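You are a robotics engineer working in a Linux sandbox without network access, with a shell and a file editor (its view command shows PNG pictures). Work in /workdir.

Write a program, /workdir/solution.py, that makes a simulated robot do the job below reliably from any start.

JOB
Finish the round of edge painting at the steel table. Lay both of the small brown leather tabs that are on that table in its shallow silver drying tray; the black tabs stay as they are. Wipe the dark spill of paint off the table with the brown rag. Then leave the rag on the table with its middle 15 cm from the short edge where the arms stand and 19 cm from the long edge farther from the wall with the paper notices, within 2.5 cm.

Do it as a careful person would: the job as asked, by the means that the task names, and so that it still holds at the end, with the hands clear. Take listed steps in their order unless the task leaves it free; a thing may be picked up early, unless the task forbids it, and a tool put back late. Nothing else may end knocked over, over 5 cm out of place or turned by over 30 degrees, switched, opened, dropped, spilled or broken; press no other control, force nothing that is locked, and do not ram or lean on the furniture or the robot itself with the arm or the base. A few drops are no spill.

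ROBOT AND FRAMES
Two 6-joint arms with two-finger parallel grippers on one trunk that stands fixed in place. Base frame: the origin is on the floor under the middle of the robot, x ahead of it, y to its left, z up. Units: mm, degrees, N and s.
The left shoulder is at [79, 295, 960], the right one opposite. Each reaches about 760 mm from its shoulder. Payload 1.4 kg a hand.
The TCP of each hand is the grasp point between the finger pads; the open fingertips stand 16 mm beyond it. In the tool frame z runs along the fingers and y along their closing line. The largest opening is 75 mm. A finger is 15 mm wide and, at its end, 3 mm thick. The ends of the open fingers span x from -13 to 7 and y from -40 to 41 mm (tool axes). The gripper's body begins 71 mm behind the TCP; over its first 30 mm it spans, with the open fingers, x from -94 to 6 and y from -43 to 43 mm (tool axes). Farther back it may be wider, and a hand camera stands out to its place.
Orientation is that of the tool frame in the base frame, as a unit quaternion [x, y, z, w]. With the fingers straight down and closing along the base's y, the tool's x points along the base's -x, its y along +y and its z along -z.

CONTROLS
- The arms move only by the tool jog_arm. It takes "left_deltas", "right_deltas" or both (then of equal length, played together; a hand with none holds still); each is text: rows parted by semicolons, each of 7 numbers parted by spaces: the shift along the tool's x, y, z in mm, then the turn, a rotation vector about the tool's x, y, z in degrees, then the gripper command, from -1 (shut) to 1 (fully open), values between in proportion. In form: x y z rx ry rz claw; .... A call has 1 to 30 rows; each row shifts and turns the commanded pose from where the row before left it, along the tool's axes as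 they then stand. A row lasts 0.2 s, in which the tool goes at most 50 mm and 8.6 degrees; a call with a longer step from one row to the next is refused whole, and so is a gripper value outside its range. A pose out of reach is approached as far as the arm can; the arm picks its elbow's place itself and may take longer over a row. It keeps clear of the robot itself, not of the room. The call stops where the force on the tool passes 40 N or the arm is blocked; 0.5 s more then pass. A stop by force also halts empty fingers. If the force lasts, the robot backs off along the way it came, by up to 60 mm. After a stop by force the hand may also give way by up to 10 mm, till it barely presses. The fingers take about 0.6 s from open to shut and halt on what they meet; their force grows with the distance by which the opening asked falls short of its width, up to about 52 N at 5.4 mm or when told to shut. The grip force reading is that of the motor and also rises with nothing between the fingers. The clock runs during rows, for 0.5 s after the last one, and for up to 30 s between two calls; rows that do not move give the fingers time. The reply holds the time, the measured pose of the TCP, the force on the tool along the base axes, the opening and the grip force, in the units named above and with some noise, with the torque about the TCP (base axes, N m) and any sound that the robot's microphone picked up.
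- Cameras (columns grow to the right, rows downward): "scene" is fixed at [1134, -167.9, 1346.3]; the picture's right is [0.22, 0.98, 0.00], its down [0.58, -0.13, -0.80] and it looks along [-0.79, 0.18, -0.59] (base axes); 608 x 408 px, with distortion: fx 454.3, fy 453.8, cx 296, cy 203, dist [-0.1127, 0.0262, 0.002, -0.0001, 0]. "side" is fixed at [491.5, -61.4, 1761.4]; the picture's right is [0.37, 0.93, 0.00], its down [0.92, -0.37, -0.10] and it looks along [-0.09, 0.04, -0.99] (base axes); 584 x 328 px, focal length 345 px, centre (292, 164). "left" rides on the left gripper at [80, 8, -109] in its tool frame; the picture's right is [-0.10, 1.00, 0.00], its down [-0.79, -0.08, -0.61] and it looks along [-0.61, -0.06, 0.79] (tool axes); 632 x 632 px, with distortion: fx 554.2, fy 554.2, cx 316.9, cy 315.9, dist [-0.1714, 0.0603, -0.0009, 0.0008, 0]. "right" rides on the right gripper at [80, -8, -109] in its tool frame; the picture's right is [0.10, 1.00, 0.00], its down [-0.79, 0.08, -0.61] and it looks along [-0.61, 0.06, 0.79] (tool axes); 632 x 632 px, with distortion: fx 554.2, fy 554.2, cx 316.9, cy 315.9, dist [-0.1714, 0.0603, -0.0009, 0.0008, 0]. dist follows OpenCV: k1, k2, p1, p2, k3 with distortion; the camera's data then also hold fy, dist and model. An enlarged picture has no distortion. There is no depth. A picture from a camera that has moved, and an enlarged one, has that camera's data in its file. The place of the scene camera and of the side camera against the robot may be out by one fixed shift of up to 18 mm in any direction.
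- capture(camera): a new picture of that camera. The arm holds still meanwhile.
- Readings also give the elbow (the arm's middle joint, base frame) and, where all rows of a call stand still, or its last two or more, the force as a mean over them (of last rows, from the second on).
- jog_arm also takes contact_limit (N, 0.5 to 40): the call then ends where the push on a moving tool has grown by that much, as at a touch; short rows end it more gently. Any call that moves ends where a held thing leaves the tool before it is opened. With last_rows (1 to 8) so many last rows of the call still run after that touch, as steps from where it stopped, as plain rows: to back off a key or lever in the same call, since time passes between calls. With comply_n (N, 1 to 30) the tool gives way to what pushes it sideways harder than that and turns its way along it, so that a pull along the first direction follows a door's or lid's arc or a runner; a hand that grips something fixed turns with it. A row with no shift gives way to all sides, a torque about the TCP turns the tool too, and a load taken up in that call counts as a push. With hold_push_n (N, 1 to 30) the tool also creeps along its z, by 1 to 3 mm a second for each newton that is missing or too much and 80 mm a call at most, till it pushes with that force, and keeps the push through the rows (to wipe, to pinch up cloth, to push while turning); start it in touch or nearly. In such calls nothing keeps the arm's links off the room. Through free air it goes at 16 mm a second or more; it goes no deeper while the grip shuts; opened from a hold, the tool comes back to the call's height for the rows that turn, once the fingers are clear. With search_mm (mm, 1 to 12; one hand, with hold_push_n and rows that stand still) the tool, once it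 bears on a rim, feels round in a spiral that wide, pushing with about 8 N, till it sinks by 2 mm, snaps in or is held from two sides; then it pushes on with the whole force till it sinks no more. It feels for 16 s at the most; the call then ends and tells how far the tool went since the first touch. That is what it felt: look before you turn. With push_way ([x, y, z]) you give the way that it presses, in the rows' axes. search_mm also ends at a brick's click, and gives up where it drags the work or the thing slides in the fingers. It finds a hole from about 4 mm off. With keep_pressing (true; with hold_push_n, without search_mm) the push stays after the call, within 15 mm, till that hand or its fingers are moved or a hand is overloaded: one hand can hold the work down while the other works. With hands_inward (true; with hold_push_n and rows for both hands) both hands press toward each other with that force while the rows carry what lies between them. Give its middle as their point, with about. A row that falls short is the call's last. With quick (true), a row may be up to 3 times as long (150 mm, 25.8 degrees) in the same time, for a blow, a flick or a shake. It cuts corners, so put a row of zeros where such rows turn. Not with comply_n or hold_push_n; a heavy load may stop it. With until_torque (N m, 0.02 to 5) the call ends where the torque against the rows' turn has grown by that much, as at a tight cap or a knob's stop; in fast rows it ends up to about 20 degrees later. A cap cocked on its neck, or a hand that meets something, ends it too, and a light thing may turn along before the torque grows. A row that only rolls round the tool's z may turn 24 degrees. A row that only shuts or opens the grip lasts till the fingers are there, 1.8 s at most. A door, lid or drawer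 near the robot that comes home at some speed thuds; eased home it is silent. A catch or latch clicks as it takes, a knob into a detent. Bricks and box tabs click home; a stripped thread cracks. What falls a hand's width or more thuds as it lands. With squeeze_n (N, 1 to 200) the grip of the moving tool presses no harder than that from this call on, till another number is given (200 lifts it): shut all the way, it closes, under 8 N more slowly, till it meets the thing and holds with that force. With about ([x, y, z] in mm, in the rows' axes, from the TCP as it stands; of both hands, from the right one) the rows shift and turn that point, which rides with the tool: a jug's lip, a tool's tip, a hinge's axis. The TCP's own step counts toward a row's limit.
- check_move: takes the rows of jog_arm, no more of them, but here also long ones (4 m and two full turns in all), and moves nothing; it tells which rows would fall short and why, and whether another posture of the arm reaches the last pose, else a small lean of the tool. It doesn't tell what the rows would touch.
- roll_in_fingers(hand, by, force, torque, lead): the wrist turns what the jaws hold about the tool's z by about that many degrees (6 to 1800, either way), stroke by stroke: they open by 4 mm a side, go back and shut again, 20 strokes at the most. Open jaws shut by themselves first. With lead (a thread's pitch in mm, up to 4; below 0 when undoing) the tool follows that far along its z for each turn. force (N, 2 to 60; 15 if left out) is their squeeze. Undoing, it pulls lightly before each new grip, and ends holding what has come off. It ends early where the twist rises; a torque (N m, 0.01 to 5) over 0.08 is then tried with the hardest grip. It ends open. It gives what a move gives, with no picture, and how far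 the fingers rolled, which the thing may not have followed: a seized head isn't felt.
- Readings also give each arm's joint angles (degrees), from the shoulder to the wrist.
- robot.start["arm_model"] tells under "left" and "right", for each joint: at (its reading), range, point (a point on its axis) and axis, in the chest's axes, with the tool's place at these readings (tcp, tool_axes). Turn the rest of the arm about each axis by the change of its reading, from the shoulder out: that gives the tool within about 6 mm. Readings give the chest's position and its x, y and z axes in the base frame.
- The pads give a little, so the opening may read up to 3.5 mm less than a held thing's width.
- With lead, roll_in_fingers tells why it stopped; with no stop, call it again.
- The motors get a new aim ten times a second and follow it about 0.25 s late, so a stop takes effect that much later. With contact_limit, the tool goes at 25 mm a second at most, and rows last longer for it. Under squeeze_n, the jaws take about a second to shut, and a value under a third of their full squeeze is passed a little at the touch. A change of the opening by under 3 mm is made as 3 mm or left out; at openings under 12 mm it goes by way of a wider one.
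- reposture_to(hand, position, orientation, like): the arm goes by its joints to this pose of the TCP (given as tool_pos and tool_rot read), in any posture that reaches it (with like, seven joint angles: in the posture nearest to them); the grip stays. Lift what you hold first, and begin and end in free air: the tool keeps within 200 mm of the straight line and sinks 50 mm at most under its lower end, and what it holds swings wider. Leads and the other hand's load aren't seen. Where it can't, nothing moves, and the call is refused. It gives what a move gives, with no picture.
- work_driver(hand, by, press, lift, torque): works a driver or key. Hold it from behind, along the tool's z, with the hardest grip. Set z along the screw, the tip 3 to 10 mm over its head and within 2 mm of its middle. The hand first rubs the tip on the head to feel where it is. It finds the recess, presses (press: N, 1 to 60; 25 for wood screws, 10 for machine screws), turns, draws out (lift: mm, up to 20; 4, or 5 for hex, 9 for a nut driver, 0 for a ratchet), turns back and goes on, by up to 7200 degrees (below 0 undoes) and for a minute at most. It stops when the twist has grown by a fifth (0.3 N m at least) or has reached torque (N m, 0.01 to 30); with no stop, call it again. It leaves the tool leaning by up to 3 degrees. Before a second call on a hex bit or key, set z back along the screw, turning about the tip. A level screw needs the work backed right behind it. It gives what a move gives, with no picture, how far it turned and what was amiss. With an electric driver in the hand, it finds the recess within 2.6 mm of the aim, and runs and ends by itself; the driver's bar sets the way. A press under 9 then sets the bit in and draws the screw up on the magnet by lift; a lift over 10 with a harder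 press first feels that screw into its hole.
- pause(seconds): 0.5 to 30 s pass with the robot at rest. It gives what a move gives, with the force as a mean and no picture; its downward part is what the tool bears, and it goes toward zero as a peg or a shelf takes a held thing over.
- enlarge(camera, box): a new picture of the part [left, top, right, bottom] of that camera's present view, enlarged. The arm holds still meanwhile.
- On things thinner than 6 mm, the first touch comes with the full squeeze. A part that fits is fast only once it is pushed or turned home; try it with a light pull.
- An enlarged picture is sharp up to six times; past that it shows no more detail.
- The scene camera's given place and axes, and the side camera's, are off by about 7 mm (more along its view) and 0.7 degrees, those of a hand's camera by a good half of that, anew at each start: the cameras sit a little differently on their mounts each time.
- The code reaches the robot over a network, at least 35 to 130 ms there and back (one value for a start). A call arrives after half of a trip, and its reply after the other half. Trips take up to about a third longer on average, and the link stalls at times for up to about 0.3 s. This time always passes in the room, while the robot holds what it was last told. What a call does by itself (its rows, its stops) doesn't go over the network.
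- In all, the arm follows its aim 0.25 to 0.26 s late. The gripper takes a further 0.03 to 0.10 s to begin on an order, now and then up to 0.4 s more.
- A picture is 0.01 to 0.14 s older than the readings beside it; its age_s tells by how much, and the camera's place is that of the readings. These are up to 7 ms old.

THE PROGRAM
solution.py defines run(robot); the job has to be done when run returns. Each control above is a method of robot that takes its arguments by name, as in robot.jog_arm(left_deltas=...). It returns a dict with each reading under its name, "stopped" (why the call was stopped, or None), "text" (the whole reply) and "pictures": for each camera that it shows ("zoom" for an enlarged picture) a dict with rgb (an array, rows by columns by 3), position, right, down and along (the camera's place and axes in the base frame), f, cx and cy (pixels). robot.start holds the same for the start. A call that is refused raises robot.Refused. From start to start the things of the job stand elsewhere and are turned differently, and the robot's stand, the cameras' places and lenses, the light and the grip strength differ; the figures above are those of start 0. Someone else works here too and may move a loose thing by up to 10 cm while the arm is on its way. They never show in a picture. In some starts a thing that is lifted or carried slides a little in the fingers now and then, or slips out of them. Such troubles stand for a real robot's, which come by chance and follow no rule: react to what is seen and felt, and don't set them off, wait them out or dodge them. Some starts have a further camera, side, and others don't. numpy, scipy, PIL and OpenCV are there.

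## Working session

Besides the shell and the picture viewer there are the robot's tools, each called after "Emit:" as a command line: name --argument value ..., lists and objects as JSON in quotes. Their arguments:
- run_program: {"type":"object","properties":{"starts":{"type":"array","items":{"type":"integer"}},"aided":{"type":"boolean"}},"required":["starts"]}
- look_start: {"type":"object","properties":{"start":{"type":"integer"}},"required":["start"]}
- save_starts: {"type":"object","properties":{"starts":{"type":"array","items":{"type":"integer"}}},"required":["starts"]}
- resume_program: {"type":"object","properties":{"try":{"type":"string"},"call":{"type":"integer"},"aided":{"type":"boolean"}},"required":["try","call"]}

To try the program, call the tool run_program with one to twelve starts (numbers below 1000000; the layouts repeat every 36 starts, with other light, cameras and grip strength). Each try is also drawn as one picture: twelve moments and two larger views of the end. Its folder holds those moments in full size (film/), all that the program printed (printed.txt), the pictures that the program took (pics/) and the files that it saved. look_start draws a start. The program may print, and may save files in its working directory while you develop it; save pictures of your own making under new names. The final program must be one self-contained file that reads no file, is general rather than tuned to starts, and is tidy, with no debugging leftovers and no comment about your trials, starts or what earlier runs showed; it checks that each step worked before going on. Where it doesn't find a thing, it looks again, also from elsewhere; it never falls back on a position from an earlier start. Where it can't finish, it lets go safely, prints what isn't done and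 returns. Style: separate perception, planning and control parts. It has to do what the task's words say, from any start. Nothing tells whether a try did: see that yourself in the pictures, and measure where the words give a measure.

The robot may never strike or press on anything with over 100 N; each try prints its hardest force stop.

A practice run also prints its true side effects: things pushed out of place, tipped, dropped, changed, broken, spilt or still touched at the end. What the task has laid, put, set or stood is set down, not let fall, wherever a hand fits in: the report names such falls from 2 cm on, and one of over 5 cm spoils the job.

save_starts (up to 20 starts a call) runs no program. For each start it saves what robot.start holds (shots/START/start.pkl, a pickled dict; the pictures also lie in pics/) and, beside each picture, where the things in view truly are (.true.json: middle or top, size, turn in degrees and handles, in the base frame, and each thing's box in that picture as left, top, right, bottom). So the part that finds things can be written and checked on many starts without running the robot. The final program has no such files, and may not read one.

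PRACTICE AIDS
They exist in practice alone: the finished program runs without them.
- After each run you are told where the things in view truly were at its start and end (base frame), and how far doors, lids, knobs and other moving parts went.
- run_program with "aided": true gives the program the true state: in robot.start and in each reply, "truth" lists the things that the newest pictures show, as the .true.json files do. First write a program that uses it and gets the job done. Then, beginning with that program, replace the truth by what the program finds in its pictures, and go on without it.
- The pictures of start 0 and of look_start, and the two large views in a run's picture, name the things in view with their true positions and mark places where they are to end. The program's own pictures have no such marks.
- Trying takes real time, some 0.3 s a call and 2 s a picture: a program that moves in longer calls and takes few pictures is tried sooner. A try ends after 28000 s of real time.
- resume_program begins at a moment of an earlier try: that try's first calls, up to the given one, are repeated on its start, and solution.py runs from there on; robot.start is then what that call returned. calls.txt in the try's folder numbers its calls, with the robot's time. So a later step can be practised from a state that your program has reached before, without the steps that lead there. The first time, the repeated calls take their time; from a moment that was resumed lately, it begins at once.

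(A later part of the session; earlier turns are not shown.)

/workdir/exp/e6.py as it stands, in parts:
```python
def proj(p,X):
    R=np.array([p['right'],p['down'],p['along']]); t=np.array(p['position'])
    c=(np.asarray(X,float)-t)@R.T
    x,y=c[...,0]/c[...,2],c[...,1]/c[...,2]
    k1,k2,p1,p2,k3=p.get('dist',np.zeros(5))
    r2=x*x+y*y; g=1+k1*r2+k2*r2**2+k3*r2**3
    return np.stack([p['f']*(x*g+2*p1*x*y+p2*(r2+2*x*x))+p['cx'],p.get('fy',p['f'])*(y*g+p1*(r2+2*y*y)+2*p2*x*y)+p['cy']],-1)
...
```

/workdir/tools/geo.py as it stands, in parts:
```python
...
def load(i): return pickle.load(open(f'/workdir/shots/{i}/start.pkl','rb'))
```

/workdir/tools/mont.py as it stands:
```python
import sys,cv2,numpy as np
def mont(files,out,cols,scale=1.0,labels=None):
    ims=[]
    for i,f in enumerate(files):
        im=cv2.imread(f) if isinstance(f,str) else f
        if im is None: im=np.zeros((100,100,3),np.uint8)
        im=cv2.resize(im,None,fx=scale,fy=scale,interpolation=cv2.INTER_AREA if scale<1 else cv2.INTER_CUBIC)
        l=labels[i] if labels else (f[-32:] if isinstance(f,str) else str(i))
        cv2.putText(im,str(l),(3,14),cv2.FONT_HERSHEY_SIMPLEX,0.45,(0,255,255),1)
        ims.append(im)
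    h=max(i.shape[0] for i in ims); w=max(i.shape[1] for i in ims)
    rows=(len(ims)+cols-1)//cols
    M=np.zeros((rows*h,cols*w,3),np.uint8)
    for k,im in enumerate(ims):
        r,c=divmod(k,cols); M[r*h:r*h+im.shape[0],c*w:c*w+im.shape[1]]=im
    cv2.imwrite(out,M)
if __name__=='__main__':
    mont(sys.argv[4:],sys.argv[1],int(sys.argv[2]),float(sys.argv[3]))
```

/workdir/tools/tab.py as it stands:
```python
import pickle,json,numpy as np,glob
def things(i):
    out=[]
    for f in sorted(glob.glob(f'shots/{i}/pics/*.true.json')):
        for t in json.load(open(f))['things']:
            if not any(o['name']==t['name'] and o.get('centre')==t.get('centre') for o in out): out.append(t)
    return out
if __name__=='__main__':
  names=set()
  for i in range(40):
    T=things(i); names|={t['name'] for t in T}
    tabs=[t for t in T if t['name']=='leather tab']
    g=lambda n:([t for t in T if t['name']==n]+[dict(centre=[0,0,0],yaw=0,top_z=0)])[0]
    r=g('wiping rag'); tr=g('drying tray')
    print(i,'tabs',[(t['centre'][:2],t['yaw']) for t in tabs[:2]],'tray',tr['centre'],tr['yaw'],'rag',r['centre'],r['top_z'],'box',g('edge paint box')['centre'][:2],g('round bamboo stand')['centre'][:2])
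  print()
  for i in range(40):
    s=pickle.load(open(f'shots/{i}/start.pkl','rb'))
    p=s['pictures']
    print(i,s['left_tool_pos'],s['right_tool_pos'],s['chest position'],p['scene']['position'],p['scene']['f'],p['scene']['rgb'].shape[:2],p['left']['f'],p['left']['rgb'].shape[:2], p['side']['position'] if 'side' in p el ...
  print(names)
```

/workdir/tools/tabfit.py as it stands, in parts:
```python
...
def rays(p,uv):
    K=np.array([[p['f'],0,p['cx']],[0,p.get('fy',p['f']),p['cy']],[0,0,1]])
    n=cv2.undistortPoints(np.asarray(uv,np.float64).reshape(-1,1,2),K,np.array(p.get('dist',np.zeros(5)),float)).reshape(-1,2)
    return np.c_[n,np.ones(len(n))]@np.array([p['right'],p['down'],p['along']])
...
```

View /workdir/view/a.png

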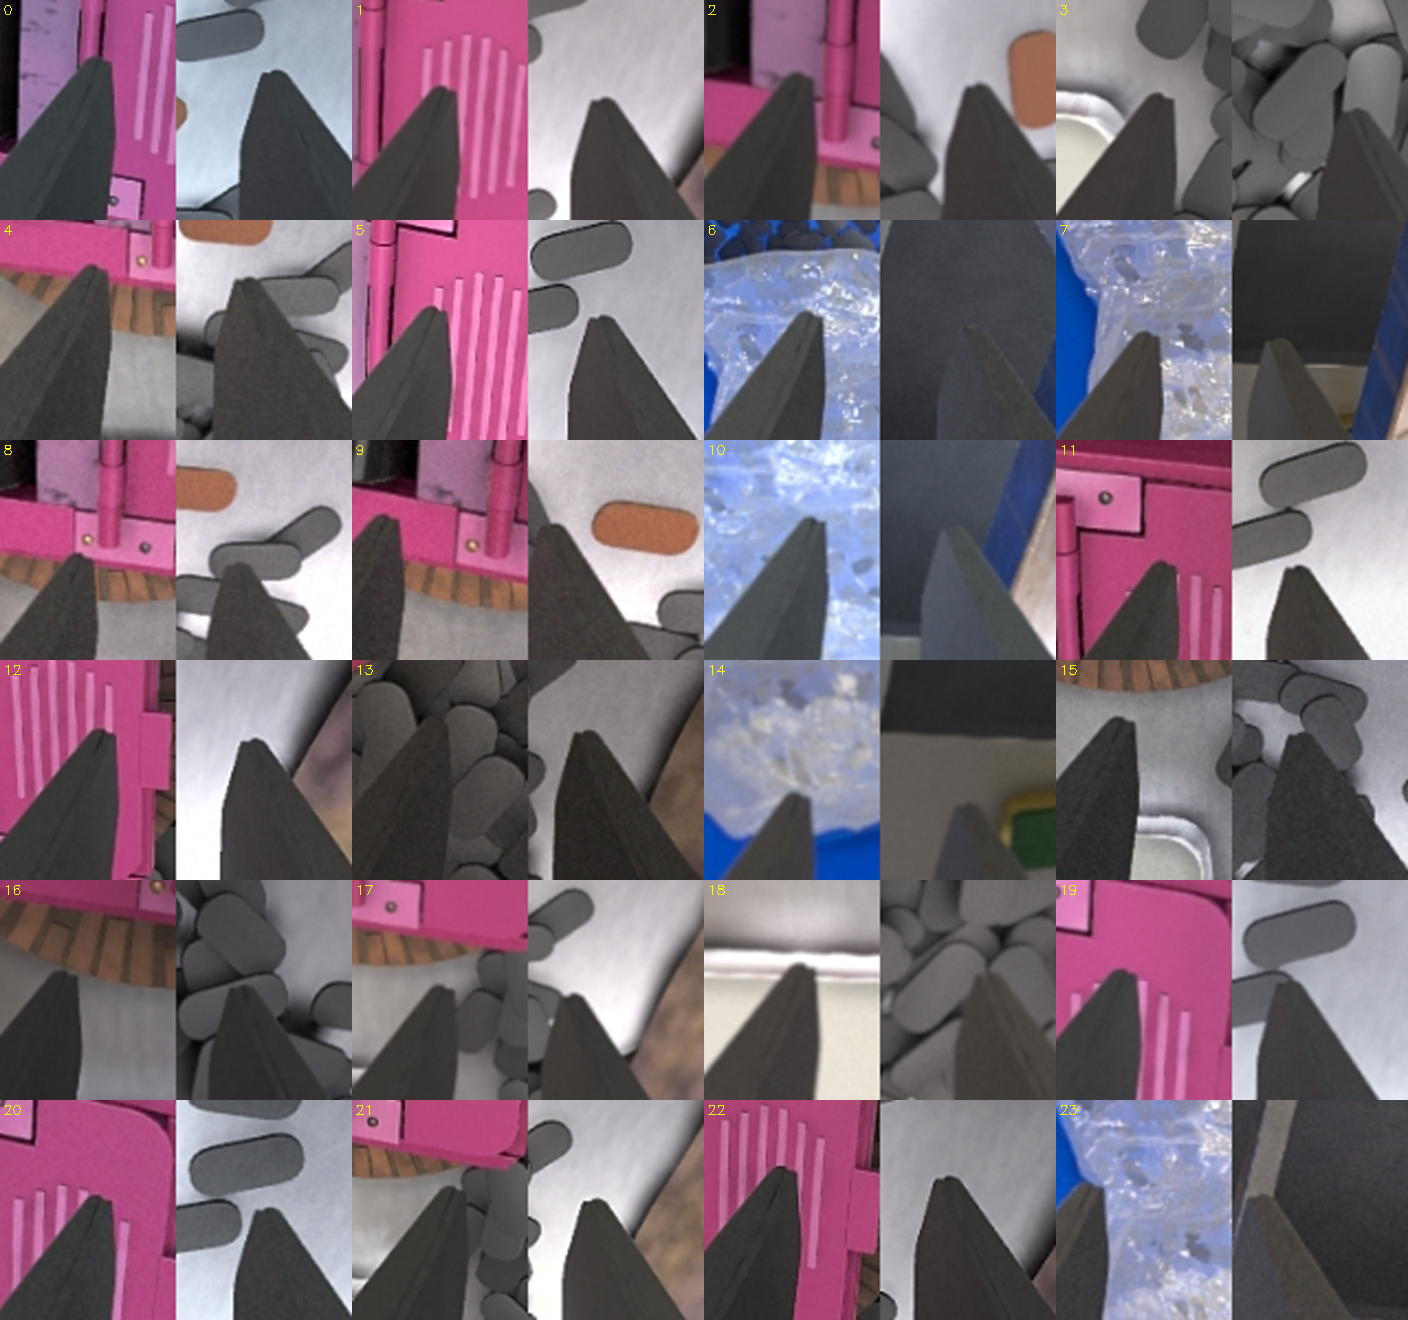

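```bash
cd /workdir; cat > /tmp/v.py <<'E'
import sys; sys.path.insert(0,'tools')
from tabfit import *
L=dict(pickle.load(open(f'runs/011_start5/log.pkl','rb')))
np.set_printoptions(precision=2)
def tool(r,p):
    R=Ro.from_quat(r['right_tool_rot']); return R.inv().apply(p['position']-r['right_tool_pos']),R
sil={}
for tag in('f1Z-1','f1Z1','f-0.3Z-1','f-0.3Z1'):
    r=L[tag]; p=r['pictures']['zoom']; g=cv2.GaussianBlur(p['rgb'].mean(2),(0,0),1.5)
    m=(g<100).astype(np.uint8); m=cv2.morphologyEx(m,cv2.MORPH_OPEN,np.ones((5,5),np.uint8))
    c=max(cv2.findContours(m,cv2.RETR_EXTERNAL,cv2.CHAIN_APPROX_NONE)[0],key=cv2.contourArea)
    c=cv2.approxPolyDP(c,2.5,True)[:,0]
    o,R=tool(r,p); d=R.inv().apply(rays(p,c)); P=o+d*((7-o[0])/d[:,:1])
    print(tag,o,r['right_finger_gap']); print(np.c_[c,P[:,1:]])
E
python3 /tmp/v.py
```

```text
f1Z-1 [  80.79   -7.33 -110.06] 74.5
[[327.   260.   -36.93  12.4 ]
 [307.   257.   -37.83  12.51]
 [298.   247.   -38.4   13.31]
 [289.   245.   -38.82  13.42]
 [263.   252.   -39.8   12.63]
 [ 47.   511.   -43.58  -8.27]
 [ 39.   493.   -44.21  -7.11]
 [  0.   496.   -45.61  -7.52]
 [  0.   631.   -43.17 -16.11]
 [325.   631.   -31.48 -14.59]
 [343.   460.   -33.11  -3.14]
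 [332.   285.   -36.28  10.32]]
f1Z1 [  80.79   -7.33 -110.06] 74.5
[[631.    77.    57.33  32.89]
 [451.   347.    41.49   6.03]
 [392.   264.    40.32  12.62]
 [382.   255.    40.01  13.34]
 [359.   249.    39.01  13.7 ]
 [343.   258.    38.07  12.79]
 [326.   257.    37.27  12.75]
 [320.   262.    36.9   12.27]
 [267.   444.    31.57  -2.61]
 [262.   631.    28.94 -15.28]
 [631.   631.    44.01 -13.49]]
f-0.3Z-1 [  80.73   -7.16 -110.09] 26.5
[[331.   255.   -13.15  12.62]
 [311.   252.   -14.03  12.73]
 [301.   241.   -14.53  13.58]
 [283.   241.   -15.3   13.45]
 [269.   248.   -15.85  12.76]
 [260.   258.   -16.16  11.87]
 [ 90.   577.   -20.32 -11.97]
 [ 53.   631.   -21.21 -15.42]
 [309.   631.   -11.98 -14.22]
 [325.   433.   -12.37  -1.14]]
f-0.3Z1 [  80.73   -7.16 -110.09] 26.5
[[327.   257.    13.33  12.75]
 [293.   441.    10.89  -1.73]
 [282.   631.     9.66 -14.3 ]
 [573.   631.    20.85 -12.89]
 [395.   265.    16.33  12.56]
 [385.   255.    15.96  13.34]
 [366.   248.    15.15  13.8 ]
 [353.   251.    14.54  13.44]
 [347.   258.    14.23  12.81]]
```

```bash
cd /workdir; cat > tools/fing.py <<'E'
import sys; sys.path.insert(0,'/workdir/tools')
from tabfit import *
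FINGER=np.array([[-10,0,9],[-4,0,15.7],[7,0,15.1],[7,1,15.3],[7,2,16.1],[7,3.1,15],[7,7.5,-10]],float)
def fit(shots,side='right'):
    r,p=shots[0]; R=Ro.from_quat(r[side+'_tool_rot']); tcp=np.array(r[side+'_tool_pos']); g=r[side+'_finger_gap']/2
    G=[np.log(cv2.GaussianBlur(q['rgb'].max(2).astype(np.float32),(0,0),.8)+10) for _,q in shots]
    tips=[];found=[];sc=[]
    for s in(-1,1):
        X=tcp+R.apply((FINGER+[0,g,0])*[1,s,1]); u=proj(p,X)
        t=np.r_[0,np.cumsum(np.linalg.norm(np.diff(u,axis=0),axis=1))]; k=np.arange(0,t[-1],1.5)
        P=np.c_[np.interp(k,t,u[:,0]),np.interp(k,t,u[:,1])]; T=np.gradient(P,axis=0); N=s*np.c_[T[:,1],-T[:,0]]; N/=np.linalg.norm(N,axis=1,keepdims=True)
        w=1+3*(np.abs(k-t[3])<7); w=w/w.sum()
        def score(c,span,step):
            D=c+np.stack(np.meshgrid(*[np.arange(-span,span+.01,step)]*2),-1).reshape(-1,1,2)
            S=0
            for I in G:
                f=lambda Q:cv2.remap(I,Q.astype(np.float32),None,cv2.INTER_LINEAR)
                S=S+np.tanh((f(P+D+1.2*N)-f(P+D-1.2*N))/.3)@w
            i=np.argmax(S); return D[i,0],S[i]/len(G)
        d,_=score(np.zeros(2),32,1); d,v=score(d,1,.2)
        tips.append(X[3]); found.append(u[3]+d); sc.append(v)
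    f=lambda v:(proj(p,np.array(tips)-R.apply(v))-found).ravel()
    s=least_squares(f,np.zeros(3)); return s.x,np.abs(s.fun).max(),sc
if __name__=='__main__':
    np.set_printoptions(precision=2)
    for side in('right','left'):
        V=[]
        for i in range(40):
            r=load(i); v,e,sc=fit([(r,r['pictures'][side])],side)
            if side=='right' or e>1.5: print(i,v,round(e,1),np.array(sc),round(np.linalg.norm(v),1))
            if e<1.5 and min(sc)>.4: V.append(v)
        print(side,len(V),np.mean(V,0),np.std(V,0))
    for s in(5,13,8):
        L=pickle.load(open(f'runs/011_start{s}/log.pkl','rb'))
        for t,r in L:
            if t in('f1','f0.2','f-0.3','t0z860','t1z860','t1z815','t1z788'): print(s,t,fit([(r,r['pictures']['right'])]))
E
python3 tools/fing.py | sed 's/np.float64//g' | cut -c1-130
```

```text
0 [-2.23 -2.56  1.18] 0.7 [0.87 0.97] 3.6
1 [ 2.39  0.41 -0.12] 0.0 [0.95 0.94] 2.4
2 [-2.71 -1.85  2.57] 0.7 [0.92 0.91] 4.2
3 [-1.68 -4.16  7.34] 0.6 [0.88 0.54] 8.6
4 [-2.02  0.59 -4.76] 0.2 [0.94 0.75] 5.2
5 [0.27 0.02 1.13] 0.5 [0.96 0.99] 1.2
6 [  8.77   2.76 -20.72] 19.4 [0.94 0.29] 22.7
7 [ 7.7   0.94 -3.38] 2.0 [0.9  0.34] 8.5
8 [5.36 1.52 1.44] 0.1 [0.94 0.7 ] 5.8
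9 [0.68 7.42 0.11] 0.5 [0.93 0.6 ] 7.5
10 [ 0.91 -3.42  3.31] 7.8 [0.92 0.38] 4.8
11 [ 9.29 -1.94 -2.92] 1.1 [0.75 0.97] 9.9
12 [ 0.58 -0.71 -2.8 ] 0.0 [0.98 0.96] 2.9
13 [ 0.95  0.27 -3.67] 0.0 [0.49 0.93] 3.8
14 [ 4.75 -0.83  4.86] 0.1 [0.87 0.55] 6.8
15 [-1.65  2.01  1.81] 0.6 [0.97 0.81] 3.2
16 [0.78 2.74 3.97] 1.0 [0.94 0.65] 4.9
17 [ 7.59  2.03 -5.17] 0.3 [0.86 0.67] 9.4
18 [-2.   -1.6   4.84] 1.6 [0.98 0.5 ] 5.5
19 [2.75 2.43 1.16] 0.2 [0.96 0.88] 3.9
20 [ 2.89 -2.29  2.82] 0.2 [0.96 0.99] 4.6
21 [ 4.6  -1.1  -3.48] 0.9 [0.78 0.95] 5.9
22 [ 0.9   1.3  -1.17] 0.1 [0.98 0.92] 2.0
23 [0.6  7.07 2.03] 0.5 [0.94 0.27] 7.4
24 [-0.3  -4.12  1.08] 1.8 [0.92 0.93] 4.3
25 [-0.64  0.37 -2.77] 1.2 [0.9  0.78] 2.9
26 [-1.27  4.44  7.46] 2.0 [0.92 0.47] 8.8
27 [-1.15 -1.58  0.51] 0.1 [0.94 0.74] 2.0
28 [ 1.21 -1.4   5.03] 0.0 [0.97 0.63] 5.4
29 [ 7.25 -3.    4.09] 0.0 [0.52 0.77] 8.8
30 [ 4.36 -4.3  -3.2 ] 0.3 [0.82 0.96] 6.9
31 [ 6.13 -4.8   3.64] 0.7 [0.67 0.86] 8.6
32 [-1.88  2.37  3.2 ] 0.8 [0.97 0.88] 4.4
33 [-0.04 -1.86 -1.73] 0.5 [0.82 0.43] 2.5
34 [-2.64 -2.47  5.69] 1.1 [0.9  0.87] 6.7
35 [ 4.51 -0.42 -4.71] 0.6 [0.89 0.88] 6.5
36 [ 3.51 -2.76 -5.65] 0.9 [0.79 0.89] 7.2
37 [ 8.18 -1.49 -0.62] 1.2 [0.73 0.91] 8.3
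38 [  6.93   4.38 -19.42] 7.1 [0.97 0.3 ] 21.1
39 [-0.94  4.47  5.34] 0.7 [0.88 0.77] 7.0
right 32 [ 1.92 -0.36  0.41] [3.39 2.6  3.56]
6 [-1.95 -2.84  1.39] 2.1 [0.93 0.97] 3.7
18 [2.66 2.52 2.29] 1.6 [0.74 0.94] 4.3
30 [2.99 0.34 4.28] 2.2 [0.85 0.99] 5.2
37 [-4.34  4.23  4.61] 1.5 [0.9  0.99] 7.6
left 36 [2.35 0.51 0.29] [4.12 2.47 4.2 ]
5 t0z860 (array([  9.54,  -5.3 , -12.5 ]), (0.3615351907862987), [(0.2839796688635907), (0.9230833705954664)])
5 t1z860 (array([ 1.86, -0.48,  0.93]), (0.6857121638068975), [(0.5870957554017349), (0.8144140670618673)])
5 t1z815 (array([ 1.41, -0.59,  1.6 ]), (0.37165508672882197), [(0.660931468988213), (0.9512253925204277)])
5 t1z788 (array([1.32, 0.13, 4.49]), (4.146646967377478), [(0.4045326655230872), (0.875877829517905)])
5 f1 (array([ 0.84, -0.01,  1.47]), (0.020262680104281117), [(0.9699386968499139), (0.7563817594787032)])
5 f0.2 (array([ 0.5 , -0.05,  1.9 ]), (0.42428442211161155), [(0.9852035719204725), (0.9924102010726928)])
5 f-0.3 (array([ 0.3 , -0.09,  2.12]), (0.22532105563794858), [(0.9806862204778389), (0.989051673470474)])
13 t0z860 (array([ 1.7 ,  1.77, -3.35]), (0.045956844720819845), [(0.3649742485812078), (0.8845792463980615)])
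13 t1z860 (array([ 1.5 ,  1.49, -3.53]), (0.4414761466542245), [(0.6883451742621569), (0.9005307491170242)])
13 t1z815 (array([ 1.27,  1.56, -3.12]), (0.29156682888685737), [(0.7603392848114092), (0.9148772608402164)])
13 t1z788 (array([-1.46,  2.7 ,  5.81]), (8.380370620575803), [(0.3030468961242889), (0.8081480205059052)])
13 f1 (array([ 0.59,  0.71, -3.75]), (1.042317148796684), [(0.950160961451493), (0.7450068054471428)])
13 f0.2 (array([ 0.29,  0.71, -3.26]), (0.41768269348906983), [(0.971598866966463), (0.9833418019115925)])
13 f-0.3 (array([ 0.51,  0.7 , -3.69]), (0.284647475764217), [(0.9732501970939951), (0.9748840829518836)])
8 t0z860 (array([ 6.17, -0.25, -3.72]), (6.375254040144966), [(0.3851131095038658), (0.8661467968009589)])
8 t1z860 (array([4.52, 1.22, 1.49]), (0.7013533640536593), [(0.7942964688647451), (0.9277916395758081)])
8 t1z815 (array([4.64, 1.46, 1.49]), (0.15577657304049808), [(0.789574165738398), (0.8490425977706909)])
8 t1z788 (array([3.94, 1.64, 3.97]), (2.908178228934503), [(0.41243866974579513), (0.8308161863191859)])
8 f1 (array([5.76, 1.9 , 1.08]), (0.6538547969253727), [(0.9109603401244157), (0.6711397191846934)])
8 f0.2 (array([5.67, 1.88, 1.21]), (0.7368742227071721), [(0.9716748191464332), (0.9204244473949075)])
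8 f-0.3 (array([5.79, 2.01, 1.  ]), (0.6167036401554924), [(0.9681338384503224), (0.9026826481650193)])
```

```bash
cd /workdir; cat > /tmp/v.py <<'E'
import sys; sys.path.insert(0,'tools')
from geo import *
N={}
for i in range(40):
    for t in things(i): N.setdefault(t['name'],t)
for k,v in N.items(): print(k, v if k not in('leather tab',) else '')
print({k:v for k,v in json.load(open('shots/0/pics/000_left.true.json')).items() if k!='things'})
ims=[load(i)['pictures']['scene']['rgb'][...,::-1].copy() for i in range(0,36,3)]
mont(ims,'view/a.png',3,0.9,list(range(0,36,3)))
E
python3 /tmp/v.py | cut -c1-200
```

```text
leather tab 
drying tray {'name': 'drying tray', 'centre': [600.0, -245.0, 758.0], 'size': [180.0, 130.0, 16.0], 'yaw': 0.0, 'tilt': 0, 'foot_top_z': [750.0, 766.0]}
wiping rag {'name': 'wiping rag', 'centre': [436.0, 143.0, 760.0], 'corners': [[516.0, 196.0, 757.0], [372.0, 202.0, 764.0], [362.0, 91.0, 762.0], [510.0, 70.0, 757.0]], 'top_z': 783.0, 'own_corners':
pink paint box flap {'name': 'pink paint box flap', 'centre': [364.0, -152.0, 807.0], 'handles': [[366.0, -126.0, 807.0]], 'moves': 'turns', 'axis': [1.0, -0.08, 0.0], 'pivot': [361.0, -183.0, 809.0],
edge paint box {'name': 'edge paint box', 'centre': [360.0, -194.0, 788.0], 'size': [130.0, 110.0, 40.0], 'yaw': -95.0, 'tilt': 0, 'foot_top_z': [768.0, 808.0]}
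pink box roller {'name': 'pink box roller', 'centre': [358.0, -224.0, 794.0], 'moves': 'turns', 'axis': [1.0, -0.08, 0.0], 'pivot': [358.0, -224.0, 794.0], 'now': 0.0, 'shut_open': [0.0, 360.0]}
round bamboo stand {'name': 'round bamboo stand', 'centre': [374.0, -199.0, 759.0], 'size': [163.0, 163.0, 18.0], 'yaw': -90.0, 'tilt': 0, 'foot_top_z': [750.0, 768.0]}
steel table {'name': 'steel table', 'top': [930.0, 80.0, 750.0], 'size': [740.0, 1240.0], 'yaw': -90.0}
{'time_s': 0.0}
```

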